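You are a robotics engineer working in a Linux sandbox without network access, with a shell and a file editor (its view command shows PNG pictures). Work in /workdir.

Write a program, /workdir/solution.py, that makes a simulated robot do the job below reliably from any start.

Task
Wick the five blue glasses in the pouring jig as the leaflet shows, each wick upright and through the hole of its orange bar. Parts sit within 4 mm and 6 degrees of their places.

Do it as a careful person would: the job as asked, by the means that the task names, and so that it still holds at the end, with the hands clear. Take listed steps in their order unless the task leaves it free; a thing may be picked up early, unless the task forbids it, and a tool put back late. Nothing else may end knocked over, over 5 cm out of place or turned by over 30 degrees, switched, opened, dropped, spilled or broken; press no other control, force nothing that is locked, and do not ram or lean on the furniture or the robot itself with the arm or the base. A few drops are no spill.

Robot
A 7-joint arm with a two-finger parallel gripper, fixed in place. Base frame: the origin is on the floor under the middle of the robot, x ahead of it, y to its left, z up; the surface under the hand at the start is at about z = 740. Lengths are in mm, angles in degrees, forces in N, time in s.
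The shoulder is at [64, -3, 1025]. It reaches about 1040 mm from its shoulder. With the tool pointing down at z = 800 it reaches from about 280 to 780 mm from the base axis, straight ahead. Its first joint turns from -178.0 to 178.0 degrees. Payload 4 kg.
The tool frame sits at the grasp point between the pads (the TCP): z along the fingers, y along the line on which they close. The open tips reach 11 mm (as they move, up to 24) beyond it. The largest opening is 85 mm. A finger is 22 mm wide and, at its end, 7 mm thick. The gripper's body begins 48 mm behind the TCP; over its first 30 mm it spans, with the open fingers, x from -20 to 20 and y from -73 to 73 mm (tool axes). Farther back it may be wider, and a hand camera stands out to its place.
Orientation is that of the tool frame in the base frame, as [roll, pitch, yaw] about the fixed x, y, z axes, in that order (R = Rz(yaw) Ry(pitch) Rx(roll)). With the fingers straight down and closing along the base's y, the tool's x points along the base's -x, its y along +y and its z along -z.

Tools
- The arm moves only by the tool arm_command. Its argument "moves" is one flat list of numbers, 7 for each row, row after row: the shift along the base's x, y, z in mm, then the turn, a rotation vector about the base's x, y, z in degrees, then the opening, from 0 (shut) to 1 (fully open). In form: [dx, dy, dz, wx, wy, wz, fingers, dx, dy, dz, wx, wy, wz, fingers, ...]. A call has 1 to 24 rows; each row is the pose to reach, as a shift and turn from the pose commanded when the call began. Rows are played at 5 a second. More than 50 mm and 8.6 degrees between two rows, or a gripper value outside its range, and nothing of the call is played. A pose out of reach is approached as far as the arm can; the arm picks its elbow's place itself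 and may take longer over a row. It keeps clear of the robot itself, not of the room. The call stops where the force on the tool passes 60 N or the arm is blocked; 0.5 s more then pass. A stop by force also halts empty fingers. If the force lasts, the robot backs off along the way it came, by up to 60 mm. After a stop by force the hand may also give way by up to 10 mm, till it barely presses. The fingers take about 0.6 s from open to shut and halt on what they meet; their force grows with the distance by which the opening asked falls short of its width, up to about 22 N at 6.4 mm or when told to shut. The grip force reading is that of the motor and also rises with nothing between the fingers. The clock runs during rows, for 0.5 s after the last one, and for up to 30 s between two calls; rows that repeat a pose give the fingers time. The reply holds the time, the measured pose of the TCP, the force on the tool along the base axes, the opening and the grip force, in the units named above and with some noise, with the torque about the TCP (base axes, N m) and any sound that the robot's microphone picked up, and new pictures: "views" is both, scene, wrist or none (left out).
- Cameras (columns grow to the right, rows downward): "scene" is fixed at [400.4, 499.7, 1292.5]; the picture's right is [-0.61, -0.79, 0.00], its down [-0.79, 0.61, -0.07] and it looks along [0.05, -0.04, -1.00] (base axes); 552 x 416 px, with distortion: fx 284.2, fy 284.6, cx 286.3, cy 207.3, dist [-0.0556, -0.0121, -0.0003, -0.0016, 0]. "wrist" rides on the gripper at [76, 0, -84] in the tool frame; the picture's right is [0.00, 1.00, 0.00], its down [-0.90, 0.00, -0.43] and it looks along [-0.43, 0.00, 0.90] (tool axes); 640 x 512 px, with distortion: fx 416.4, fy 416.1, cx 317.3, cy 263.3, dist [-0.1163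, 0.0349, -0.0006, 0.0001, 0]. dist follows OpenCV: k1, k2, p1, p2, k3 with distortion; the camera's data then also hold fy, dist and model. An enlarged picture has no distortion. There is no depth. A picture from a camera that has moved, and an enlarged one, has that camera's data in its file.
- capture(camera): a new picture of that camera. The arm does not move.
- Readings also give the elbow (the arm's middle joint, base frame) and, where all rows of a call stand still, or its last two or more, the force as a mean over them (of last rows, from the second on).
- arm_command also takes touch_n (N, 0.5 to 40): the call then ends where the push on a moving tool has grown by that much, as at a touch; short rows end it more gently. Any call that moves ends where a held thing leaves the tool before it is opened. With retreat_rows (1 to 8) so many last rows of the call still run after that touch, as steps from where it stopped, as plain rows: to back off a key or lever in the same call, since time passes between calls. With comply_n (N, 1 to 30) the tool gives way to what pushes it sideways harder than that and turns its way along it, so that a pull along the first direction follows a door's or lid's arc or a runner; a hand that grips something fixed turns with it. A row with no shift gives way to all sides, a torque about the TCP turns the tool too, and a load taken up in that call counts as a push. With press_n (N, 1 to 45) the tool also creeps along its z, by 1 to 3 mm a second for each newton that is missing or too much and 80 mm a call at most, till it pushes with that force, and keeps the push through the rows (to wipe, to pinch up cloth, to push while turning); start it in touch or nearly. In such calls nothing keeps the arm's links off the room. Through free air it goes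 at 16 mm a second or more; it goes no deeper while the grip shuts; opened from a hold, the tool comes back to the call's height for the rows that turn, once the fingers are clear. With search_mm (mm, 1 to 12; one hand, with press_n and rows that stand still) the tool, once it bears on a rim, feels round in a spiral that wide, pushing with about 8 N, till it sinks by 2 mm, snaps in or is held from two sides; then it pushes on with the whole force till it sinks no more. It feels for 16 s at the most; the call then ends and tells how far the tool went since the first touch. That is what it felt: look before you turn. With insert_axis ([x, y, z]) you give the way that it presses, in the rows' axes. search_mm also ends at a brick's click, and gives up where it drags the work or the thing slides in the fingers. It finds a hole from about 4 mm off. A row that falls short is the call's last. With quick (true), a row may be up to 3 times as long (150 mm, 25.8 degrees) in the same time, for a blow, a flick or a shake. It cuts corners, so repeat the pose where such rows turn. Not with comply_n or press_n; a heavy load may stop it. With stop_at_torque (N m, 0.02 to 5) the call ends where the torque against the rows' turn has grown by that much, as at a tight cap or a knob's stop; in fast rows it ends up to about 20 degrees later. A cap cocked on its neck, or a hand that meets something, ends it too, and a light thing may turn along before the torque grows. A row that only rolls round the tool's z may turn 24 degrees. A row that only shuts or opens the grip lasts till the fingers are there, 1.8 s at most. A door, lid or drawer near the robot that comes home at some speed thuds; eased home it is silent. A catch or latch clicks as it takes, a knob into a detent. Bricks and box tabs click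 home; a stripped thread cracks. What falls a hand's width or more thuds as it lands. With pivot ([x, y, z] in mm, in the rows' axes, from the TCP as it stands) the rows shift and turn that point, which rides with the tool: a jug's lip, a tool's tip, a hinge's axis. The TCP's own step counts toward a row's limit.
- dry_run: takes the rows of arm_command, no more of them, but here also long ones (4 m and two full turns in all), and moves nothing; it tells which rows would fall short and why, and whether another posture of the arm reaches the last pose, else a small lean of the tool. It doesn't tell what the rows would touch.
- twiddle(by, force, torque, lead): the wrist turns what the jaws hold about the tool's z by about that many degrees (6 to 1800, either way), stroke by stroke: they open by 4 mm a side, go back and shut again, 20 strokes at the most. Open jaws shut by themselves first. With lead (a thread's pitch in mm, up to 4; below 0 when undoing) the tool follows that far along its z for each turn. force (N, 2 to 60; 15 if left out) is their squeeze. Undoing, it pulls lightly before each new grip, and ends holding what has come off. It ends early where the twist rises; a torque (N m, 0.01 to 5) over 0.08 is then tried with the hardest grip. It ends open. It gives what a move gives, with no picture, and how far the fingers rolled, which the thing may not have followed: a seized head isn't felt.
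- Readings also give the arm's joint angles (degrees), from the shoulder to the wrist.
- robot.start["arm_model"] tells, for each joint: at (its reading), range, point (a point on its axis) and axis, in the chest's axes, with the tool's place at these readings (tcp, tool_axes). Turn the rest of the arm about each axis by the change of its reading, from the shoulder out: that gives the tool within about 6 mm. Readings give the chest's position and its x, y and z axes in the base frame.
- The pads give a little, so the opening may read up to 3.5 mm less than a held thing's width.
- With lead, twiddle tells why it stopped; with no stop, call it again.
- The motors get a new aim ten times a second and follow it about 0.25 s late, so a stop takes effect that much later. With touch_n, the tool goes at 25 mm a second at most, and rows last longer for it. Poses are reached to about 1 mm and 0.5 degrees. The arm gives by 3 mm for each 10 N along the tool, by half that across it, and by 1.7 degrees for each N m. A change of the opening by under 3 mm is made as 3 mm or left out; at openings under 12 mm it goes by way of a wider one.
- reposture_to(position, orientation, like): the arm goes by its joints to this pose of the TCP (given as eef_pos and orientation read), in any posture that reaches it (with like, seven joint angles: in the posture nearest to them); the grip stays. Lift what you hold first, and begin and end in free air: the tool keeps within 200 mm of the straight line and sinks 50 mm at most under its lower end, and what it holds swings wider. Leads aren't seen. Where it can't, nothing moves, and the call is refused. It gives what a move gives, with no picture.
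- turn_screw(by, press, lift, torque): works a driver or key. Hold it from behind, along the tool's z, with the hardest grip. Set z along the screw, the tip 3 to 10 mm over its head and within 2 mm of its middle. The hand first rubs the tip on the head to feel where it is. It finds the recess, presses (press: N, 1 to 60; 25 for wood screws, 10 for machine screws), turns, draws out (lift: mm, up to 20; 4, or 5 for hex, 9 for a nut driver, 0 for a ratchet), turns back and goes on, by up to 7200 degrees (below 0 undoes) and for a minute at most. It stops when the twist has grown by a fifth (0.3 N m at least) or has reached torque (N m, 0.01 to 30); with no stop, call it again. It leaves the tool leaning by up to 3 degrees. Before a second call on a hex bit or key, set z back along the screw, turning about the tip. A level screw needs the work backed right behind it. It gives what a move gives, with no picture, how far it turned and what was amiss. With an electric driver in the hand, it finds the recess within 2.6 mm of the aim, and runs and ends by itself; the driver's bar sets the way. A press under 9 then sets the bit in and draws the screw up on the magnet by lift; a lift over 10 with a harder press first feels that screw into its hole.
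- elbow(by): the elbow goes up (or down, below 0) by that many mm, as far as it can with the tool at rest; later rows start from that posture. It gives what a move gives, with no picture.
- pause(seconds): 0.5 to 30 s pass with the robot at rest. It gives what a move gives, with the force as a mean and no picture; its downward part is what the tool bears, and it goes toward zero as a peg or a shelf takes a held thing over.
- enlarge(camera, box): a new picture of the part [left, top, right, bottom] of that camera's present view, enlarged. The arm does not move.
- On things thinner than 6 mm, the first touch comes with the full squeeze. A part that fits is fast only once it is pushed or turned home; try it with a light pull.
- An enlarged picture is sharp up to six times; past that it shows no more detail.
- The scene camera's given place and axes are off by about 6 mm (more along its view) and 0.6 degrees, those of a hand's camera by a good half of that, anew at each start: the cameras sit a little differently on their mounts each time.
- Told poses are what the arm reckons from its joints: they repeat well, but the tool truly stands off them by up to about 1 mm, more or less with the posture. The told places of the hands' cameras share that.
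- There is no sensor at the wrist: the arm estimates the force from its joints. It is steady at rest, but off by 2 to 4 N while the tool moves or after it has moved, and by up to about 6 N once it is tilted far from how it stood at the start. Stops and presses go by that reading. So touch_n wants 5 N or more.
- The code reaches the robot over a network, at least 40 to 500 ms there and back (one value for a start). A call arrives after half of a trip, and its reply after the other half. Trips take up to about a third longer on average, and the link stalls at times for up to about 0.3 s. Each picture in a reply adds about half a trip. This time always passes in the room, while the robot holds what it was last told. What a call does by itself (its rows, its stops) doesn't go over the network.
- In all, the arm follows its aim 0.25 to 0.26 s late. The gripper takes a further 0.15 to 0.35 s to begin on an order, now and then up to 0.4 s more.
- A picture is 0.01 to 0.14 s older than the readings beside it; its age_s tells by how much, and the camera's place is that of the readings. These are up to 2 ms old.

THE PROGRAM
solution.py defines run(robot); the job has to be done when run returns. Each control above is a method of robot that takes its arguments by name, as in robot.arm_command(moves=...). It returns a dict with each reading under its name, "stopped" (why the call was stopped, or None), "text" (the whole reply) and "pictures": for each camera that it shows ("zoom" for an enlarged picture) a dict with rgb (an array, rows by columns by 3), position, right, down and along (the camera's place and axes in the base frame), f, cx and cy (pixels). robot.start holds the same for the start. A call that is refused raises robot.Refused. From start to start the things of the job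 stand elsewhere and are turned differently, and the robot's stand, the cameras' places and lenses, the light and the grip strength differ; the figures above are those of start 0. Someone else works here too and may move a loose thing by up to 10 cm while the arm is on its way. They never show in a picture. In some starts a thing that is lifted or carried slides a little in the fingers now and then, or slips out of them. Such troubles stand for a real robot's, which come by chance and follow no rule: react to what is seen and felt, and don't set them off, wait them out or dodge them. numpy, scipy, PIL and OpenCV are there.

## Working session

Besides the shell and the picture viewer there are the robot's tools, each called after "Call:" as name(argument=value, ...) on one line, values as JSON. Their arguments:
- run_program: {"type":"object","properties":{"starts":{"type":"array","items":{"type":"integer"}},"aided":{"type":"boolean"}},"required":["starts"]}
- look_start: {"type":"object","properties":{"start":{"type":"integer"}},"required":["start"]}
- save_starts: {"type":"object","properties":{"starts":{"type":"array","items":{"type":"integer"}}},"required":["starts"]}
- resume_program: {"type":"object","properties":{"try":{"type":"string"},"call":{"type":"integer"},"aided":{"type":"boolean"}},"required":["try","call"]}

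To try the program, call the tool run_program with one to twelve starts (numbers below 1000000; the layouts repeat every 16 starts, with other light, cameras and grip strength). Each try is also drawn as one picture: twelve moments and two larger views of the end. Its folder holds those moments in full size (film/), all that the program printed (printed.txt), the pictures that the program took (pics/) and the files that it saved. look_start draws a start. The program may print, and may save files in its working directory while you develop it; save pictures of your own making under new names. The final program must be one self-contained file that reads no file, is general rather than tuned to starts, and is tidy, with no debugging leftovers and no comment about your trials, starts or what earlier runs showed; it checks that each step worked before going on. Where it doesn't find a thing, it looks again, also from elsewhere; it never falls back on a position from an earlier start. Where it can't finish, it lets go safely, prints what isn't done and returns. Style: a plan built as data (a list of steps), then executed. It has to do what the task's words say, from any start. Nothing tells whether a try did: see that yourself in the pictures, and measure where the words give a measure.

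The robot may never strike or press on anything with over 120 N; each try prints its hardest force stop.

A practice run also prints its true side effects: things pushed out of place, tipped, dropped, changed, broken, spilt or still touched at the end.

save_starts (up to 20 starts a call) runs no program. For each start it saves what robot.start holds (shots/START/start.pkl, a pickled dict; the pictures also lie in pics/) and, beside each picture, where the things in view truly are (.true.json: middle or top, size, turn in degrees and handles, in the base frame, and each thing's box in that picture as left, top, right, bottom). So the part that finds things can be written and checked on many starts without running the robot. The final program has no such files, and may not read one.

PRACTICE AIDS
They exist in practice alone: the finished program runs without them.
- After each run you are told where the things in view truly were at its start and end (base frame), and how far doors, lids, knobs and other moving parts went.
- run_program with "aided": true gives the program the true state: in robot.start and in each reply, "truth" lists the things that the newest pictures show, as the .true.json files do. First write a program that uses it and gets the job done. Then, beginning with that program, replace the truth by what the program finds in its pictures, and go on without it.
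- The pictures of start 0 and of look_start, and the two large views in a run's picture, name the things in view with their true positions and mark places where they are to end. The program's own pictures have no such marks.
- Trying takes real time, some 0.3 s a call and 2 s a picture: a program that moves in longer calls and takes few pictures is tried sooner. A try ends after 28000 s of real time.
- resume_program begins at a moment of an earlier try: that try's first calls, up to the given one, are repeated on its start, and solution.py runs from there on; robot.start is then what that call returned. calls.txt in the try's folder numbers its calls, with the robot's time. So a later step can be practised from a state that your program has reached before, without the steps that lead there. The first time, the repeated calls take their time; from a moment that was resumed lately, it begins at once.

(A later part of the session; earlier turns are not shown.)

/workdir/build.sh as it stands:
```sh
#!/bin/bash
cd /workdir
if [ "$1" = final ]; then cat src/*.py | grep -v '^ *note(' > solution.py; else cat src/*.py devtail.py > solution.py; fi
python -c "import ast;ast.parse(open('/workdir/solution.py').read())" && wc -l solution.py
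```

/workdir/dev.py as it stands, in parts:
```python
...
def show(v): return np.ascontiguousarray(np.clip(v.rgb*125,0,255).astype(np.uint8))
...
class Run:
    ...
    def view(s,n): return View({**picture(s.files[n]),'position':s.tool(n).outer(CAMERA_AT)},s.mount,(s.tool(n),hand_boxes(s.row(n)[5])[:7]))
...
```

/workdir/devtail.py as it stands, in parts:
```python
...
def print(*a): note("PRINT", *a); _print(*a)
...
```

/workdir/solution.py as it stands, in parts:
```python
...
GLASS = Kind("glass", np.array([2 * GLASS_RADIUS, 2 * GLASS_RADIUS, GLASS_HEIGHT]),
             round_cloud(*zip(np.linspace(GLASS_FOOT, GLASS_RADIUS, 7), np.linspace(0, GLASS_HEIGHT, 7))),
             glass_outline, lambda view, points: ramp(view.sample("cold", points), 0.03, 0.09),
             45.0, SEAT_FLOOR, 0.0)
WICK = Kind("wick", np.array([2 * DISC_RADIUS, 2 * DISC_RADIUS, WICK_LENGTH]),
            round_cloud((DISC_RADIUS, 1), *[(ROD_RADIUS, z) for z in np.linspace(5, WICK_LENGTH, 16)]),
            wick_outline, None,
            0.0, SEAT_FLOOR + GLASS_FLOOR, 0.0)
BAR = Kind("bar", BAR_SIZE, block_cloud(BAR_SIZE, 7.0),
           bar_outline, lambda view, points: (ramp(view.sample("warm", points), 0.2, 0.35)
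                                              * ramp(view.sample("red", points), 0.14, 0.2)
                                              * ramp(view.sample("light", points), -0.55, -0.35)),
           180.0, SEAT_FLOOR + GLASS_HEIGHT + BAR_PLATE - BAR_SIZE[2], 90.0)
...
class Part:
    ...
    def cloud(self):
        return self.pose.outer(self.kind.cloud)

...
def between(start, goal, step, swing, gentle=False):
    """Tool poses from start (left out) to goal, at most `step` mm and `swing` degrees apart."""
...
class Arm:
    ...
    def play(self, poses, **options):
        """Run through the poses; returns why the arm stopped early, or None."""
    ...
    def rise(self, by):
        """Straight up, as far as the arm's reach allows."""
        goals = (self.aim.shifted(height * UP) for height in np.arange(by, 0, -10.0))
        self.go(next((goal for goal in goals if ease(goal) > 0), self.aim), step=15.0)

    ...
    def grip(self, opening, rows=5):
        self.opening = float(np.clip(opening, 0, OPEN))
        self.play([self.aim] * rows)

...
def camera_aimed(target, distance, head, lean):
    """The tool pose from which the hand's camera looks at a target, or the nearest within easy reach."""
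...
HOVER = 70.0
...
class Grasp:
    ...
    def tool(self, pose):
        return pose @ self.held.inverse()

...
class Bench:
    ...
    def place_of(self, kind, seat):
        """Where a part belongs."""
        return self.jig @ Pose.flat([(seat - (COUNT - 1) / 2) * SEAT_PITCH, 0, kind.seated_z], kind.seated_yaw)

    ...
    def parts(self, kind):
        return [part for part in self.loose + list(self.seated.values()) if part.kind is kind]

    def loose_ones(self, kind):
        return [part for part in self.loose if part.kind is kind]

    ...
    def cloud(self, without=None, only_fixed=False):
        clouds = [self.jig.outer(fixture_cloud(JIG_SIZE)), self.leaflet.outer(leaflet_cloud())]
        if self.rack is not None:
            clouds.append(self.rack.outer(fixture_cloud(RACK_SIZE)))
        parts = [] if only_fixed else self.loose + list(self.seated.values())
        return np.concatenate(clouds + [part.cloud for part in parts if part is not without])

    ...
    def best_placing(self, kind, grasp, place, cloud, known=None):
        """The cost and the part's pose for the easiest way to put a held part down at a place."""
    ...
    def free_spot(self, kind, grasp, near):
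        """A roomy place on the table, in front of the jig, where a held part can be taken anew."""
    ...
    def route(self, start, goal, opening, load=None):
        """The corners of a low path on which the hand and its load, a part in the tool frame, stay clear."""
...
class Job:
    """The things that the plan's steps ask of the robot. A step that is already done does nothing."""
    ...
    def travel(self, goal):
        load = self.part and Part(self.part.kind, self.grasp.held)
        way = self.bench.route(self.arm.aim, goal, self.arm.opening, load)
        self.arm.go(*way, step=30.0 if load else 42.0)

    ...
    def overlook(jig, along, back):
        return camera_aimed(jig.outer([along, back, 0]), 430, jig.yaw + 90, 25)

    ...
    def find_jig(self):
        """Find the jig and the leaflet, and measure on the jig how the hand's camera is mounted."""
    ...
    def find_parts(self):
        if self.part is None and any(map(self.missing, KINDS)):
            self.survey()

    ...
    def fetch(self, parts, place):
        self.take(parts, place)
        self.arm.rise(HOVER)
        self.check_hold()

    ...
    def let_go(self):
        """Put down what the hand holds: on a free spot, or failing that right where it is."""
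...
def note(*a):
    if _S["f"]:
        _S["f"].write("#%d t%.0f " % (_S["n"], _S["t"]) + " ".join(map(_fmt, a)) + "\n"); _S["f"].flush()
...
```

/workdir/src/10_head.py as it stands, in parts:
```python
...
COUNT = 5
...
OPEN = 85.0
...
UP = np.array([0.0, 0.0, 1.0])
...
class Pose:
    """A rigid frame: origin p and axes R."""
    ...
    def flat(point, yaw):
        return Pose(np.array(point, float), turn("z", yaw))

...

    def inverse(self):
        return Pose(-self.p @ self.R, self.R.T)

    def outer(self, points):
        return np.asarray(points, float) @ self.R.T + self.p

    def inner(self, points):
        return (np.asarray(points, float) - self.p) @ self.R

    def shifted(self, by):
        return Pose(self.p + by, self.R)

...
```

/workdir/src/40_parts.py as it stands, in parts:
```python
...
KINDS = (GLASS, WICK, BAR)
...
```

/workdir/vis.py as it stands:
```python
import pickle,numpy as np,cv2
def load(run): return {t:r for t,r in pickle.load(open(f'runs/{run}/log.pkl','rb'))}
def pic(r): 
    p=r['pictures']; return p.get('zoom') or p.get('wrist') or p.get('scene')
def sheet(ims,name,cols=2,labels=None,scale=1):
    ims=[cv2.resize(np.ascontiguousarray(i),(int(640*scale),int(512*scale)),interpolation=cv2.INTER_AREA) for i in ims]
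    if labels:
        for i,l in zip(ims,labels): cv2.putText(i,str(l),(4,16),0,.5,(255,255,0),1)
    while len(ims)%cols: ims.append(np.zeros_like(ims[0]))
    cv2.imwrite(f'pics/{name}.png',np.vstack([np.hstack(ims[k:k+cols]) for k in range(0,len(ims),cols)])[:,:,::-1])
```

```bash
cd /workdir && python - <<'E'
p='src/10_head.py'; s=open(p).read()
s=s.replace('''    def inverse(self):
        return Pose(-self.p @ self.R, self.R.T)
''','''    def inverse(self):
        back = np.linalg.inv(self.R)
        return Pose(-back @ self.p, back)
''')
open(p,'w').write(s)
E
cat > exp6.py <<'E'


# ---- experiment: let go of parts in mid-carry and photograph how they land
def _exp(robot):
    job = Job(robot); arm = job.arm
    g = np.random.default_rng(int(abs(robot.start["eef_pos"][0] * 1000)))
    job.find_jig(); job.find_parts(); bench = job.bench
    N = {GLASS: "flower glass", WICK: "long wick", BAR: "centring bar"}
    def drop(kind, place):
        job.fetch(bench.loose_ones(kind), place); grasp = job.grasp
        cost, place = bench.best_placing(kind, grasp, place, bench.cloud())
        if not np.isfinite(cost): place = bench.free_spot(kind, grasp, arm.aim.p)
        goal = grasp.tool(place).shifted(HOVER * UP)
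        poses, start = [], arm.aim
        for q in bench.route(arm.aim, goal, arm.opening, Part(kind, grasp.held)):
            poses += between(start, q, 30, 8.0, gentle=True) + [q]; start = q
        poses += between(goal, grasp.tool(place), 5, 2)[:3]
        k = int(g.integers(0, len(poses) - 3)); poses = poses[:k + 4]
        if k > 12: arm.play(poses[:k - 8]); poses = poses[k - 8:]; kk = 8
        else: kk = k
        rows = []
        for i, q in enumerate(poses):
            rows += [*(q.p - arm.aim.p), *Rotation.from_matrix(q.R @ arm.aim.R.T).as_rotvec(degrees=True), (arm.opening if i < kk else grasp.opening) / OPEN]
        arm.reading = robot.arm_command(moves=[float(v) for v in rows]); arm.aim = poses[-1]; arm.opening = grasp.opening
        at = (poses[kk + 1] @ grasp.held).p; job.part = job.grasp = None
        arm.grip(grasp.opening); arm.rise(HOVER); arm.grip(OPEN, rows=1)
        known = [p.middle for p in bench.parts(kind)]; T = {}
        u = bench.jig.inner(at)[0]
        for along in (u - 120, u + 120):
            job.travel(job.overlook(bench.jig, np.clip(along, -380, 380), -40)); r = robot.capture(camera="wrist")
            for t in r["truth"]:
                if N[kind] in t["name"] and all(np.linalg.norm(t["centre"] - m) > 8 for m in known): T[tuple(t["centre"])] = t
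        for t in T.values():
            note("DROP", kind.name, "row", k, "at", bench.jig.inner(at).round().tolist(), "lands", bench.jig.inner(t["centre"]).round().tolist(), "tilt", t["tilt"], "yaw", t["yaw"])
            for head in (90, 0, 180):
                try: job.travel(camera_aimed(np.array(t["centre"]), 300, bench.jig.yaw + head, 12)); robot.capture(camera="wrist")
                except Trouble as e: note("no view", e)
            bench.seated[kind, 10 + len(bench.seated)] = Part(kind, Pose.flat(np.array(t["centre"]) - kind.size[2] / 2 * UP, t["yaw"] + 90 * (kind is BAR)))
        if not T: note("DROP", kind.name, "row", k, "at", bench.jig.inner(at).round().tolist(), "not seen")
    for kind, good in ((GLASS, 3), (WICK, 2), (BAR, 1)):
        for n, seat in enumerate(reversed(range(COUNT))):
            try:
                if n < good: job.seat(kind, seat)
                else: drop(kind, bench.place_of(kind, seat if kind is GLASS else 2 if kind is WICK else 3))
            except Trouble as e:
                note("trouble", e); job.let_go(); arm.rise(HOVER)
_run = _exp
E
./build.sh && cat exp6.py >> solution.py
```

```text
1454 solution.py
```

Call:
run_program(starts=[224,225,226,227,228,229,231,235,237,239], aided=true)

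```text
start 224: the program ran to its end; ended at 744 s after 367 calls; force stops 0; side effects: none; picture: runs/015_start224/film.png
truly, at the start (base frame, mm): blue flower glass middle [264.0, 460.0, 770.0], turned -159.0 degrees; long wick middle [623.0, 86.0, 794.0], turned -45.0 degrees; centring bar middle [329.0, 612.0, 747.0], turned 145.0 degrees; blue flower glass middle [146.0, 546.0, 770.0], turned -148.0 degrees; long wick middle [653.0, 116.0, 794.0], turned -45.0 degrees; centring bar middle [284.0, 366.0, 747.0], turned 162.0 degrees; blue flower glass middle [224.0, 705.0, 770.0], turned -52.0 degrees; long wick middle [682.0, 145.0, 794.0], turned -45.0 degrees; centring bar middle [526.0, 166.0, 747.0], turned 113.0 degrees; blue flower glass middle [219.0, 592.0, 770.0], turned 70.0 degrees; long wick middle [712.0, 175.0, 794.0], turned -45.0 degrees; centring bar middle [461.0, 320.0, 747.0], turned 29.0 degrees; blue flower glass middle [369.0, 716.0, 770.0], turned 21.0 degrees; long wick middle [742.0, 205.0, 794.0], turned -45.0 degrees; centring bar middle [744.0, 89.0, 747.0], turned 85.0 degrees; matchbox middle [-50.0, 601.0, 758.0], turned -45.0 degrees
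truly, at the end (base frame, mm): blue flower glass middle [598.0, 273.0, 776.0], turned 135.0 degrees; long wick middle [598.0, 273.0, 803.0], turned -165.0 degrees; centring bar middle [271.0, 550.0, 747.0], turned 76.0 degrees; blue flower glass middle [545.0, 325.0, 776.0], turned 1.0 degrees; long wick middle [547.0, 325.0, 803.0], turned 15.0 degrees; centring bar middle [598.0, 273.0, 807.0], turned -45.0 degrees; blue flower glass middle [439.0, 513.0, 773.0], turned 179.0 degrees; long wick middle [489.0, 377.0, 803.0], turned -105.0 degrees; centring bar middle [549.0, 324.0, 807.0], turned -42.0 degrees; blue flower glass middle [491.0, 378.0, 776.0], turned -90.0 degrees; long wick middle [591.0, 222.0, 761.0], turned -73.0 degrees; centring bar middle [417.0, 307.0, 747.0], turned 143.0 degrees; blue flower glass middle [400.0, 701.0, 761.0], turned -12.0 degrees; long wick middle [478.0, 231.0, 745.0], turned 43.0 degrees; wicking leaflet middle [598.0, 469.0, 883.0], turned -51.0 degrees

start 225: the program ran to its end; ended at 729 s after 368 calls; force stops 0; side effects: none; picture: runs/015_start225/film.png
truly, at the start (base frame, mm): blue flower glass middle [284.0, 291.0, 770.0], turned -30.0 degrees; long wick middle [729.0, -91.0, 794.0], turned -45.0 degrees; centring bar middle [284.0, 397.0, 747.0], turned -133.0 degrees; blue flower glass middle [361.0, 351.0, 770.0], turned 37.0 degrees; long wick middle [759.0, -61.0, 794.0], turned -45.0 degrees; centring bar middle [468.0, 509.0, 747.0], turned -77.0 degrees; blue flower glass middle [466.0, 234.0, 770.0], turned 124.0 degrees; long wick middle [788.0, -32.0, 794.0], turned -45.0 degrees; centring bar middle [448.0, 133.0, 747.0], turned -56.0 degrees; blue flower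 glass middle [422.0, 401.0, 770.0], turned 49.0 degrees; centring bar middle [583.0, 95.0, 747.0], turned 23.0 degrees; blue flower glass middle [332.0, 448.0, 770.0], turned -11.0 degrees; centring bar middle [663.0, 30.0, 747.0], turned 46.0 degrees; wicking leaflet middle [707.0, 285.0, 883.0], turned -52.0 degrees
truly, at the end (base frame, mm): blue flower glass middle [704.0, 95.0, 776.0], turned -135.0 degrees; centring bar middle [385.0, 329.0, 747.0], turned -113.0 degrees; blue flower glass middle [651.0, 148.0, 776.0], turned 0.0 degrees; long wick middle [650.0, 148.0, 803.0], turned 0.0 degrees; centring bar middle [622.0, 171.0, 772.0], turned 115.0 degrees; blue flower glass middle [345.0, 243.0, 761.0], turned -129.0 degrees; long wick middle [774.0, -24.0, 800.0], turned -35.0 degrees; centring bar middle [703.0, 95.0, 807.0], turned 135.0 degrees; blue flower glass middle [597.0, 202.0, 776.0], turned -135.0 degrees; long wick middle [727.0, -20.0, 751.0], turned 20.0 degrees; centring bar middle [649.0, 148.0, 807.0], turned -44.0 degrees; blue flower glass middle [448.0, 432.0, 761.0], turned -45.0 degrees; long wick middle [625.0, 26.0, 790.0], turned -6.0 degrees; centring bar middle [534.0, 60.0, 747.0], turned -146.0 degrees; wicking leaflet middle [707.0, 285.0, 883.0], turned -52.0 degrees

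start 226: the program ran to its end; ended at 791 s after 342 calls; force stops 0; side effects: none; picture: runs/015_start226/film.png
truly, at the start (base frame, mm): blue flower glass middle [289.0, 524.0, 770.0], turned -12.0 degrees; long wick middle [623.0, 86.0, 794.0], turned -45.0 degrees; centring bar middle [283.0, 421.0, 747.0], turned 44.0 degrees; blue flower glass middle [312.0, 752.0, 770.0], turned 178.0 degrees; long wick middle [653.0, 116.0, 794.0], turned -45.0 degrees; centring bar middle [437.0, 287.0, 747.0], turned 173.0 degrees; blue flower glass middle [339.0, 653.0, 770.0], turned 5.0 degrees; long wick middle [682.0, 145.0, 794.0], turned -45.0 degrees; centring bar middle [518.0, 181.0, 747.0], turned -20.0 degrees; blue flower glass middle [243.0, 688.0, 770.0], turned -103.0 degrees; long wick middle [712.0, 175.0, 794.0], turned -45.0 degrees; centring bar middle [558.0, 45.0, 747.0], turned -125.0 degrees; blue flower glass middle [168.0, 505.0, 770.0], turned 60.0 degrees; long wick middle [742.0, 205.0, 794.0], turned -45.0 degrees; centring bar middle [724.0, 258.0, 747.0], turned 121.0 degrees; wicking leaflet middle [594.0, 493.0, 883.0], turned -47.0 degrees
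truly, at the end (base frame, mm): blue flower glass middle [544.0, 325.0, 776.0], turned -45.0 degrees; long wick middle [597.0, 272.0, 803.0], turned -165.0 degrees; centring bar middle [597.0, 273.0, 807.0], turned 135.0 degrees; blue flower glass middle [303.0, 654.0, 770.0], turned 175.0 degrees; centring bar middle [529.0, 321.0, 807.0], turned 11.0 degrees; blue flower glass middle [491.0, 378.0, 776.0], turned 136.0 degrees; long wick middle [558.0, 203.0, 790.0], turned 6.0 degrees; centring bar middle [367.0, 297.0, 747.0], turned -106.0 degrees; blue flower glass middle [194.0, 709.0, 761.0], turned -119.0 degrees; long wick middle [503.0, 283.0, 790.0], turned -45.0 degrees; centring bar middle [537.0, 89.0, 747.0], turned -135.0 degrees; blue flower glass middle [598.0, 273.0, 776.0], turned 45.0 degrees; long wick middle [596.0, 163.0, 745.0], turned 140.0 degrees; centring bar middle [564.0, 108.0, 747.0], turned -127.0 degrees; wicking leaflet middle [594.0, 493.0, 883.0], turned -47.0 degrees

start 227: the program ran to its end; ended at 723 s after 352 calls; force stops 0; side effects: none; picture: runs/015_start227/film.png
truly, at the start (base frame, mm): blue flower glass middle [532.0, 108.0, 770.0], turned -117.0 degrees; long wick middle [729.0, -20.0, 794.0], turned -45.0 degrees; centring bar middle [316.0, 492.0, 747.0], turned 18.0 degrees; blue flower glass middle [205.0, 485.0, 770.0], turned -133.0 degrees; long wick middle [759.0, 9.0, 794.0], turned -45.0 degrees; centring bar middle [654.0, 23.0, 747.0], turned 156.0 degrees; blue flower glass middle [395.0, 605.0, 770.0], turned -165.0 degrees; long wick middle [788.0, 39.0, 794.0], turned -45.0 degrees; centring bar middle [482.0, 248.0, 747.0], turned 9.0 degrees; blue flower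 glass middle [352.0, 287.0, 770.0], turned -25.0 degrees; long wick middle [818.0, 69.0, 794.0], turned -45.0 degrees; centring bar middle [835.0, 189.0, 747.0], turned 159.0 degrees; blue flower glass middle [412.0, 364.0, 770.0], turned 8.0 degrees; long wick middle [848.0, 99.0, 794.0], turned -45.0 degrees; centring bar middle [724.0, 101.0, 747.0], turned -80.0 degrees; sealed scent vial middle [113.0, 566.0, 771.0], turned -45.0 degrees
truly, at the end (base frame, mm): blue flower glass middle [529.0, 106.0, 770.0], turned -115.0 degrees; long wick middle [702.0, 170.0, 796.0], turned -51.0 degrees; centring bar middle [348.0, 329.0, 747.0], turned 95.0 degrees; blue flower glass middle [295.0, 443.0, 770.0], turned -134.0 degrees; long wick middle [650.0, 220.0, 803.0], turned -45.0 degrees; centring bar middle [618.0, 59.0, 747.0], turned 134.0 degrees; blue flower glass middle [370.0, 427.0, 761.0], turned 58.0 degrees; long wick middle [755.0, 57.0, 790.0], turned -41.0 degrees; centring bar middle [702.0, 170.0, 767.0], turned -51.0 degrees; blue flower glass middle [650.0, 218.0, 776.0], turned 179.0 degrees; long wick middle [516.0, 219.0, 745.0], turned -49.0 degrees; centring bar middle [621.0, 103.0, 747.0], turned 133.0 degrees; blue flower glass middle [599.0, 273.0, 776.0], turned 175.0 degrees; long wick middle [543.0, 165.0, 745.0], turned 132.0 degrees; centring bar middle [724.0, 101.0, 747.0], turned -80.0 degrees; wicking leaflet middle [671.0, 411.0, 883.0], turned -48.0 degrees

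start 228: the program ran to its end; ended at 535 s after 261 calls; force stops 0; side effects: none; picture: runs/015_start228/film.png
truly, at the start (base frame, mm): blue flower glass middle [238.0, 547.0, 770.0], turned 61.0 degrees; long wick middle [588.0, 50.0, 794.0], turned -45.0 degrees; centring bar middle [202.0, 345.0, 747.0], turned -101.0 degrees; blue flower glass middle [328.0, 588.0, 770.0], turned 111.0 degrees; long wick middle [617.0, 80.0, 794.0], turned -45.0 degrees; centring bar middle [493.0, 118.0, 747.0], turned 131.0 degrees; blue flower glass middle [294.0, 389.0, 770.0], turned -3.0 degrees; long wick middle [647.0, 110.0, 794.0], turned -45.0 degrees; centring bar middle [562.0, 155.0, 747.0], turned 50.0 degrees; blue flower glass middle [117.0, 489.0, 770.0], turned 36.0 degrees; long wick middle [677.0, 140.0, 794.0], turned -45.0 degrees; centring bar middle [643.0, 188.0, 747.0], turned 177.0 degrees; blue flower glass middle [263.0, 631.0, 770.0], turned -140.0 degrees; long wick middle [706.0, 169.0, 794.0], turned -45.0 degrees; centring bar middle [361.0, 301.0, 747.0], turned -1.0 degrees; sealed scent vial middle [-29.0, 636.0, 771.0], turned -45.0 degrees
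truly, at the end (base frame, mm):

start 229: the program ran to its end; ended at 680 s after 338 calls; force stops 0; side effects: none; picture: runs/015_start229/film.png
truly, at the start (base frame, mm): blue flower glass middle [482.0, 98.0, 770.0], turned -131.0 degrees; long wick middle [501.0, -430.0, 794.0], turned -90.0 degrees; centring bar middle [509.0, 26.0, 747.0], turned -78.0 degrees; blue flower glass middle [564.0, 248.0, 770.0], turned 5.0 degrees; long wick middle [543.0, -430.0, 794.0], turned -90.0 degrees; centring bar middle [530.0, -57.0, 747.0], turned 148.0 degrees; blue flower glass middle [614.0, 166.0, 770.0], turned 36.0 degrees; long wick middle [585.0, -430.0, 794.0], turned -90.0 degrees; centring bar middle [524.0, -173.0, 747.0], turned 156.0 degrees; blue flower glass middle [726.0, 110.0, 770.0], turned -84.0 degrees; long wick middle [627.0, -430.0, 794.0], turned -90.0 degrees; centring bar middle [441.0, -200.0, 747.0], turned 126.0 degrees; blue flower glass middle [777.0, 200.0, 770.0], turned -54.0 degrees; long wick middle [669.0, -430.0, 794.0], turned -90.0 degrees; centring bar middle [497.0, -340.0, 747.0], turned 133.0 degrees; matchbox middle [390.0, 410.0, 758.0], turned -90.0 degrees
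truly, at the end (base frame, mm): blue flower glass middle [614.0, -280.0, 776.0], turned 180.0 degrees; long wick middle [615.0, -281.0, 803.0], turned -150.0 degrees; centring bar middle [414.0, -234.0, 751.0], turned -7.0 degrees; blue flower glass middle [615.0, -131.0, 776.0], turned 180.0 degrees; long wick middle [615.0, -205.0, 803.0], turned 150.0 degrees; centring bar middle [453.0, -132.0, 747.0], turned -49.0 degrees; blue flower glass middle [616.0, -205.0, 776.0], turned 1.0 degrees; long wick middle [425.0, -274.0, 745.0], turned -140.0 degrees; centring bar middle [524.0, -173.0, 747.0], turned 156.0 degrees; blue flower glass middle [643.0, -70.0, 781.0], turned -96.0 degrees; long wick middle [555.0, -314.0, 790.0], turned -61.0 degrees; centring bar middle [615.0, -280.0, 807.0], turned 90.0 degrees; blue flower glass middle [755.0, 182.0, 770.0], turned -60.0 degrees; long wick middle [592.0, -158.0, 810.0], turned -20.0 degrees; centring bar middle [542.0, -220.0, 747.0], turned -13.0 degrees; wicking leaflet middle [745.0, -157.0, 883.0], turned -90.0 degrees

start 231: the program ran to its end; ended at 594 s after 295 calls; force stops 0; side effects: none; picture: runs/015_start231/film.png
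truly, at the start (base frame, mm): blue flower glass middle [164.0, 540.0, 770.0], turned -105.0 degrees; long wick middle [658.0, 121.0, 794.0], turned -45.0 degrees; centring bar middle [372.0, 412.0, 747.0], turned -6.0 degrees; blue flower glass middle [286.0, 597.0, 770.0], turned -141.0 degrees; long wick middle [688.0, 151.0, 794.0], turned -45.0 degrees; centring bar middle [583.0, 201.0, 747.0], turned -161.0 degrees; blue flower glass middle [152.0, 661.0, 770.0], turned -137.0 degrees; long wick middle [718.0, 181.0, 794.0], turned -45.0 degrees; centring bar middle [306.0, 511.0, 747.0], turned -22.0 degrees; blue flower glass middle [323.0, 668.0, 770.0], turned 117.0 degrees; long wick middle [747.0, 210.0, 794.0], turned -45.0 degrees; centring bar middle [506.0, 299.0, 747.0], turned -26.0 degrees; blue flower glass middle [401.0, 769.0, 770.0], turned 168.0 degrees; long wick middle [777.0, 240.0, 794.0], turned -45.0 degrees; centring bar middle [709.0, 76.0, 747.0], turned 150.0 degrees; matchbox middle [-14.0, 636.0, 758.0], turned -45.0 degrees
truly, at the end (base frame, mm): blue flower glass middle [196.0, 590.0, 770.0], turned -105.0 degrees; long wick middle [633.0, 308.0, 796.0], turned -108.0 degrees; centring bar middle [634.0, 307.0, 767.0], turned -31.0 degrees; blue flower glass middle [286.0, 597.0, 770.0], turned -141.0 degrees; long wick middle [627.0, 338.0, 773.0], turned -65.0 degrees; centring bar middle [557.0, 338.0, 772.0], turned -156.0 degrees; blue flower glass middle [152.0, 661.0, 770.0], turned -137.0 degrees; long wick middle [618.0, 226.0, 790.0], turned -37.0 degrees; centring bar middle [441.0, 387.0, 747.0], turned -112.0 degrees; blue flower glass middle [323.0, 668.0, 770.0], turned 117.0 degrees; long wick middle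 [458.0, 334.0, 745.0], turned -50.0 degrees; centring bar middle [510.0, 293.0, 747.0], turned -17.0 degrees; blue flower glass middle [401.0, 769.0, 770.0], turned 168.0 degrees; long wick middle [700.0, 256.0, 790.0], turned -41.0 degrees; centring bar middle [659.0, 207.0, 747.0], turned -171.0 degrees; wicking leaflet middle [577.0, 539.0, 883.0], turned -45.0 degrees

start 235: the program ran to its end; ended at 610 s after 318 calls; force stops 0; side effects: none; picture: runs/015_start235/film.png
truly, at the start (base frame, mm): blue flower glass middle [196.0, 528.0, 770.0], turned 28.0 degrees; long wick middle [658.0, 50.0, 794.0], turned -45.0 degrees; centring bar middle [353.0, 270.0, 747.0], turned -44.0 degrees; blue flower glass middle [332.0, 454.0, 770.0], turned -92.0 degrees; long wick middle [688.0, 80.0, 794.0], turned -45.0 degrees; centring bar middle [227.0, 438.0, 747.0], turned 79.0 degrees; blue flower glass middle [441.0, 333.0, 770.0], turned -127.0 degrees; long wick middle [718.0, 110.0, 794.0], turned -45.0 degrees; centring bar middle [533.0, 106.0, 747.0], turned 38.0 degrees; blue flower glass middle [442.0, 645.0, 770.0], turned 138.0 degrees; long wick middle [747.0, 140.0, 794.0], turned -45.0 degrees; centring bar middle [480.0, 258.0, 747.0], turned -81.0 degrees; blue flower glass middle [302.0, 667.0, 770.0], turned -123.0 degrees; long wick middle [777.0, 169.0, 794.0], turned -45.0 degrees; centring bar middle [783.0, 73.0, 747.0], turned 145.0 degrees; matchbox middle [-14.0, 566.0, 758.0], turned -45.0 degrees
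truly, at the end (base frame, mm):

start 237: the program ran to its end; ended at 743 s after 329 calls; force stops 0; side effects: none; picture: runs/015_start237/film.png
truly, at the start (base frame, mm): blue flower glass middle [291.0, 452.0, 770.0], turned 23.0 degrees; long wick middle [729.0, 50.0, 794.0], turned -45.0 degrees; centring bar middle [421.0, 500.0, 747.0], turned 138.0 degrees; blue flower glass middle [472.0, 243.0, 770.0], turned 24.0 degrees; long wick middle [759.0, 80.0, 794.0], turned -45.0 degrees; centring bar middle [355.0, 379.0, 747.0], turned 146.0 degrees; blue flower glass middle [234.0, 534.0, 770.0], turned -99.0 degrees; long wick middle [788.0, 110.0, 794.0], turned -45.0 degrees; centring bar middle [639.0, 75.0, 747.0], turned -90.0 degrees; blue flower glass middle [415.0, 588.0, 770.0], turned 38.0 degrees; long wick middle [818.0, 140.0, 794.0], turned -45.0 degrees; centring bar middle [448.0, 334.0, 747.0], turned -51.0 degrees; blue flower glass middle [452.0, 706.0, 770.0], turned 10.0 degrees; long wick middle [848.0, 169.0, 794.0], turned -45.0 degrees; centring bar middle [631.0, 199.0, 747.0], turned -66.0 degrees; wicking leaflet middle [711.0, 433.0, 883.0], turned -42.0 degrees
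truly, at the end (base frame, mm): blue flower glass middle [651.0, 291.0, 776.0], turned 45.0 degrees; long wick middle [703.0, 237.0, 803.0], turned -90.0 degrees; centring bar middle [417.0, 492.0, 747.0], turned 133.0 degrees; blue flower glass middle [703.0, 236.0, 776.0], turned -135.0 degrees; long wick middle [648.0, 294.0, 804.0], turned -5.0 degrees; centring bar middle [704.0, 237.0, 807.0], turned -45.0 degrees; blue flower glass middle [597.0, 343.0, 776.0], turned 45.0 degrees; long wick middle [645.0, 179.0, 790.0], turned -95.0 degrees; centring bar middle [552.0, 209.0, 747.0], turned -88.0 degrees; blue flower glass middle [317.0, 594.0, 761.0], turned 71.0 degrees; long wick middle [558.0, 281.0, 745.0], turned -116.0 degrees; centring bar middle [648.0, 295.0, 807.0], turned 126.0 degrees; blue flower glass middle [514.0, 555.0, 761.0], turned -44.0 degrees; long wick middle [597.0, 338.0, 803.0], turned 103.0 degrees; centring bar middle [632.0, 196.0, 747.0], turned -66.0 degrees; wicking leaflet middle [711.0, 433.0, 883.0], turned -42.0 degrees

start 239: the program ran to its end; ended at 855 s after 376 calls; force stops 0; side effects: none; picture: runs/015_start239/film.png
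truly, at the start (base frame, mm): blue flower glass middle [259.0, 361.0, 770.0], turned 131.0 degrees; long wick middle [729.0, -20.0, 794.0], turned -45.0 degrees; centring bar middle [342.0, 475.0, 747.0], turned 149.0 degrees; blue flower glass middle [284.0, 547.0, 770.0], turned 16.0 degrees; long wick middle [759.0, 9.0, 794.0], turned -45.0 degrees; centring bar middle [430.0, 226.0, 747.0], turned -35.0 degrees; blue flower glass middle [557.0, 231.0, 770.0], turned -85.0 degrees; long wick middle [788.0, 39.0, 794.0], turned -45.0 degrees; centring bar middle [579.0, 139.0, 747.0], turned 126.0 degrees; blue flower glass middle [386.0, 387.0, 770.0], turned -48.0 degrees; long wick middle [818.0, 69.0, 794.0], turned -45.0 degrees; centring bar middle [673.0, 41.0, 747.0], turned 93.0 degrees; blue flower glass middle [425.0, 528.0, 770.0], turned -45.0 degrees; long wick middle [848.0, 99.0, 794.0], turned -45.0 degrees; centring bar middle [405.0, 291.0, 747.0], turned 141.0 degrees; matchbox middle [56.0, 495.0, 758.0], turned -45.0 degrees
truly, at the end (base frame, mm): blue flower glass middle [704.0, 167.0, 776.0], turned 90.0 degrees; long wick middle [703.0, 167.0, 803.0], turned 15.0 degrees; centring bar middle [625.0, 243.0, 768.0], turned -40.0 degrees; blue flower glass middle [521.0, 377.0, 781.0], turned -51.0 degrees; long wick middle [647.0, 222.0, 804.0], turned -115.0 degrees; centring bar middle [704.0, 167.0, 807.0], turned 135.0 degrees; blue flower glass middle [597.0, 273.0, 776.0], turned -135.0 degrees; long wick middle [617.0, 205.0, 810.0], turned -96.0 degrees; centring bar middle [594.0, 125.0, 747.0], turned -48.0 degrees; blue flower glass middle [650.0, 220.0, 776.0], turned -90.0 degrees; long wick middle [600.0, 278.0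, 803.0], turned 164.0 degrees; centring bar middle [640.0, 206.0, 818.0], turned -152.0 degrees; blue flower glass middle [403.0, 432.0, 770.0], turned 26.0 degrees; long wick middle [590.0, 265.0, 804.0], turned 17.0 degrees; centring bar middle [458.0, 259.0, 747.0], turned 160.0 degrees; wicking leaflet middle [669.0, 377.0, 883.0], turned -44.0 degrees
```

```bash
cd /workdir && for d in runs/015_*; do echo "== $d"; grep -E "DROP|trouble|PRINT|Trace" $d/notes.txt | cut -d' ' -f1,3- | sed 's/\.0//g; s/DROP //' | cut -c1-110; done
```

```text
== runs/015_start224
#95 glass row 28 at [-100, -6, 75] lands [-132, 58, 33] tilt 109 yaw 1790
#121 glass row 3 at [-227, 67, 81] lands [-293, 163, 21] tilt 84 yaw -120
#188 wick row 16 at [0, 0, 83] lands [-1, -3, 63] tilt 0 yaw -1050
#213 wick row 6 at [150, -85, 74] lands [181, -40, 21] tilt 77 yaw -730
#237 wick row 10 at [139, -125, 75] lands [96, -111, 5] tilt 95 yaw 290
#285 bar row 29 at [75, 0, 129] lands [79, 2, 67] tilt 0 yaw -420
#310 bar row 8 at [-273, -45, 72] lands [-277, -35, 7] tilt 0 yaw 760
#335 bar row 1 at [363, -38, 69] lands [368, -30, 7] tilt 0 yaw 540
#360 bar row 11 at [2, -105, 72] lands [-2, -103, 7] tilt 0 yaw 1430
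== runs/015_start225
#95 glass row 2 at [-108, -55, 71] lands [-208, -149, 21] tilt 84 yaw -1290
#120 glass row 2 at [-269, -7, 73] lands [-269, 58, 21] tilt 84 yaw -450
#185 wick row 0 at [263, -44, 84] lands [284, -35, 60] tilt 0 yaw -350
#211 wick row 12 at [194, -42, 74] lands [248, -65, 11] tilt 89 yaw 200
#238 wick row 9 at [134, -97, 85] lands [143, -105, 50] tilt 0 yaw -60
#285 bar row 27 at [54, -5, 127] lands [39, -4, 32] tilt 90 yaw 1150
#309 bar row 3 at [-229, -58, 87] lands [-241, -59, 7] tilt 0 yaw -1130
#335 bar row 15 at [75, -0, 129] lands [74, -1, 67] tilt 0 yaw -440
#361 bar row 32 at [61, -147, 70] lands [55, -145, 7] tilt 0 yaw -1460
== runs/015_start226
#95 glass row 0 at [-365, 40, 70] lands [-444, 24, 21] tilt 84 yaw -1190
#105 trouble the glass is not where it was seen
#165 wick row 6 at [160, -81, 112] lands [172, -77, 50] tilt 0 yaw 60
#189 wick row 7 at [68, -63, 105] lands [76, -59, 50] tilt 0 yaw -450
#213 wick row 4 at [182, -24, 105] lands [227, -79, 5] tilt 95 yaw 1400
#259 bar row 2 at [231, -162, 69] lands [237, -173, 7] tilt 0 yaw -1350
#284 bar row 15 at [-41, -152, 73] lands [-30, -146, 7] tilt 0 yaw -1060
#309 bar row 27 at [71, -13, 133] lands [68, -14, 67] tilt 0 yaw 110
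#335 bar row 21 at [222, -135, 70] lands [243, -140, 7] tilt 0 yaw -1270
== runs/015_start227
#22 trouble stopped in row 5: the held thing left the tool; the commanded pose is now the measured one
#87 glass row 2 at [-333, -93, 72] lands [70, -166, 30] tilt 0 yaw -1150
#94 glass row 2 at [-333, -93, 72] lands [-334, -93, 30] tilt 0 yaw -1340
#119 glass row 22 at [-193, -17, 74] lands [-270, -51, 21] tilt 84 yaw 580
#184 wick row 1 at [238, -52, 91] lands [264, -41, 50] tilt 0 yaw -410
#209 wick row 17 at [-0, -7, 88] lands [-10, -97, 5] tilt 95 yaw 1130
#234 wick row 18 at [-0, -17, 95] lands [38, -114, 5] tilt 95 yaw 1320
#267 trouble the bar does not sit in its place
#286 bar row 4 at [164, -133, 110] lands [165, -136, 7] tilt 0 yaw 1340
#293 bar row 4 at [164, -133, 110] lands [146, -3, 27] tilt 0 yaw -540
#318 bar row 8 at [-245, -146, 74] lands [-216, -136, 7] tilt 180 yaw 950
#344 bar row 14 at [131, -81, 97] lands [137, -103, 7] tilt 0 yaw 1330
#351 trouble no part for this step is within reach
== runs/015_start228
#40 trouble the glass is not where it was seen
#44 trouble the glass is not where it was seen
#48 trouble the glass is not where it was seen
#52 trouble the glass is not where it was seen
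#112 wick row 15 at [0, 0, 78] lands [-2, 2, 56] tilt 0 yaw -750
#137 wick row 6 at [150, -85, 74] lands [152, -83, 50] tilt 0 yaw -560
#162 wick row 20 at [-0, -11, 81] lands [9, -62, 14] tilt 106 yaw -280
#207 bar row 7 at [42, -29, 141] not seen
#225 bar row 13 at [75, 0, 129] not seen
#243 bar row 20 at [90, 5, 132] not seen
#261 bar row 16 at [112, -0, 144] not seen
== runs/015_start229
#93 glass row 12 at [-89, -4, 76] lands [-60, 28, 41] tilt 83 yaw -960
#119 glass row 1 at [-300, 126, 75] lands [-312, 141, 30] tilt 0 yaw -600
#185 wick row 9 at [119, -81, 78] lands [90, -131, 14] tilt 85 yaw -1190
#209 wick row 4 at [163, -77, 74] lands [184, -60, 50] tilt 0 yaw -610
#236 wick row 16 at [13, -10, 93] lands [28, -23, 70] tilt 0 yaw -200
#281 bar row 27 at [75, -23, 139] lands [104, -201, 11] tilt 174 yaw -70
#306 bar row 4 at [-6, -26, 142] lands [2, -162, 7] tilt 0 yaw -490
#331 bar row 7 at [82, -49, 141] not seen
#337 trouble the fingers met something on the way to a bar
== runs/015_start231
#34 trouble the glass is not where it was seen
#38 trouble the glass is not where it was seen
#42 trouble the glass is not where it was seen
#46 trouble the glass is not where it was seen
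#50 trouble the glass is not where it was seen
#109 wick row 3 at [188, -71, 74] lands [198, -68, 50] tilt 0 yaw -370
#134 wick row 15 at [0, -40, 75] lands [-0, -105, 5] tilt 95 yaw -520
#159 wick row 2 at [225, 5, 74] lands [235, 11, 50] tilt 0 yaw -410
#190 trouble the bar does not sit in its place
#209 bar row 17 at [-46, -36, 105] lands [152, 0, 27] tilt 0 yaw -310
#216 bar row 17 at [-46, -36, 105] lands [-41, -79, 7] tilt 180 yaw -1120
#240 bar row 4 at [234, -50, 113] lands [240, -53, 7] tilt 0 yaw -1710
#264 bar row 6 at [75, -21, 139] lands [74, -97, 7] tilt 0 yaw -170
#288 bar row 8 at [75, -45, 149] lands [76, -32, 32] tilt 90 yaw -1560
== runs/015_start235
#82 trouble the glass is not where it was seen
#86 trouble the glass is not where it was seen
#146 wick row 11 at [105, -59, 105] lands [111, -63, 50] tilt 0 yaw -770
#171 wick row 23 at [0, 0, 90] lands [-1, -0, 63] tilt 0 yaw -1360
#196 wick row 6 at [176, -103, 74] lands [155, -128, 50] tilt 0 yaw -340
#243 bar row 17 at [47, -34, 134] lands [51, -79, 15] tilt 0 yaw -1600
#268 bar row 14 at [75, -0, 124] lands [75, -2, 67] tilt 0 yaw 1350
#292 bar row 6 at [134, -155, 104] lands [143, -136, 12] tilt 90 yaw 430
#318 bar row 9 at [-5, -140, 72] not seen
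== runs/015_start237
#97 glass row 0 at [-264, 35, 74] lands [-375, -21, 21] tilt 84 yaw 710
#123 glass row 5 at [-230, 29, 87] lands [-208, 91, 21] tilt 84 yaw -440
#188 wick row 7 at [150, -85, 74] lands [150, -82, 50] tilt 0 yaw -950
#212 wick row 12 at [-40, -97, 125] lands [16, -72, 5] tilt 95 yaw -1160
#239 wick row 38 at [10, -10, 90] lands [4, -4, 63] tilt 0 yaw 1030
#287 bar row 29 at [73, -1, 130] lands [-233, -22, 7] tilt 0 yaw 1330
#295 bar row 29 at [73, -1, 130] lands [73, -1, 67] tilt 0 yaw 1330
#320 bar row 8 at [117, -46, 141] lands [63, -127, 7] tilt 180 yaw -880
#327 trouble no part for this step is within reach
#328 trouble no part for this step is within reach
== runs/015_start239
#95 glass row 11 at [-118, -4, 75] lands [-127, 21, 41] tilt 83 yaw -510
#120 glass row 5 at [-200, -0, 90] lands [-249, -24, 30] tilt 0 yaw 260
#186 wick row 14 at [56, -32, 95] lands [55, -32, 70] tilt 0 yaw -920
#212 wick row 35 at [7, -8, 93] lands [2, 20, 63] tilt 23 yaw 1580
#240 wick row 59 at [0, 0, 83] lands [0, -4, 64] tilt 12 yaw 1630
#247 wick row 59 at [0, 0, 83] lands [1, -14, 64] tilt 11 yaw 160
#293 bar row 2 at [-76, -97, 95] lands [-88, -108, 7] tilt 0 yaw 1600
#318 bar row 14 at [25, 0, 149] lands [41, -1, 28] tilt 176 yaw -400
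#343 bar row 14 at [75, 0, 124] lands [78, -17, 78] tilt 90 yaw -1520
#369 bar row 17 at [91, -130, 73] lands [103, -106, 7] tilt 0 yaw -480
```

```bash
cd /workdir && cat > drops.py <<'E'
from dev import *
import re
NAME={'glass':'flower glass','wick':'long wick','bar':'centring bar'}; KK={k.name:k for k in KINDS}
def drops():
    for d in sorted(glob.glob('/workdir/runs/015_*')):
        r=Run(os.path.basename(d)); L=open(d+'/notes.txt').read().splitlines()
        m=[l for l in L if ' mount ' in l][0]; a=list(map(float,re.split('[ |]',re.findall(r'\[([-\d. |]+)\]',m)[-1]))); jig=Pose.flat(a[:3],a[5])
        for i,l in enumerate(L):
            if ' DROP ' in l and 'lands' in l:
                n=int(l.split()[0][1:]); at,lands=[np.array(eval(x)) for x in re.findall(r'\[[^]]*\]',l)]
                nxt=min([int(q.split()[0][1:]) for q in L[i+1:] if q.startswith('#') and 'no view' not in q]+[10**6])
                ns=[k for k in r.files if n<k<=nxt and r.log[k][1]=='capture'][:3]
                yield dict(run=r,jig=jig,kind=KK[l.split()[3]],n=n,ns=ns,at=jig.outer(at),centre=jig.outer(lands),tilt=float(l.split()[-3]),name=d[-3:]+'#%d'%n,lands=lands)
E
python - <<'E'
from drops import *
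D=list(drops()); print(len(D))
W=[d for d in D if d['kind'] is WICK]
pick=[W[i] for i in (1,2,3,5,6,9,10,14,17)]
sheet([show(d['run'].view(d['ns'][0])) for d in pick],'a',3,[f"{d['name']} {d['tilt']} {d['lands']}" for d in pick],0.9)
E
```

```text
78
```

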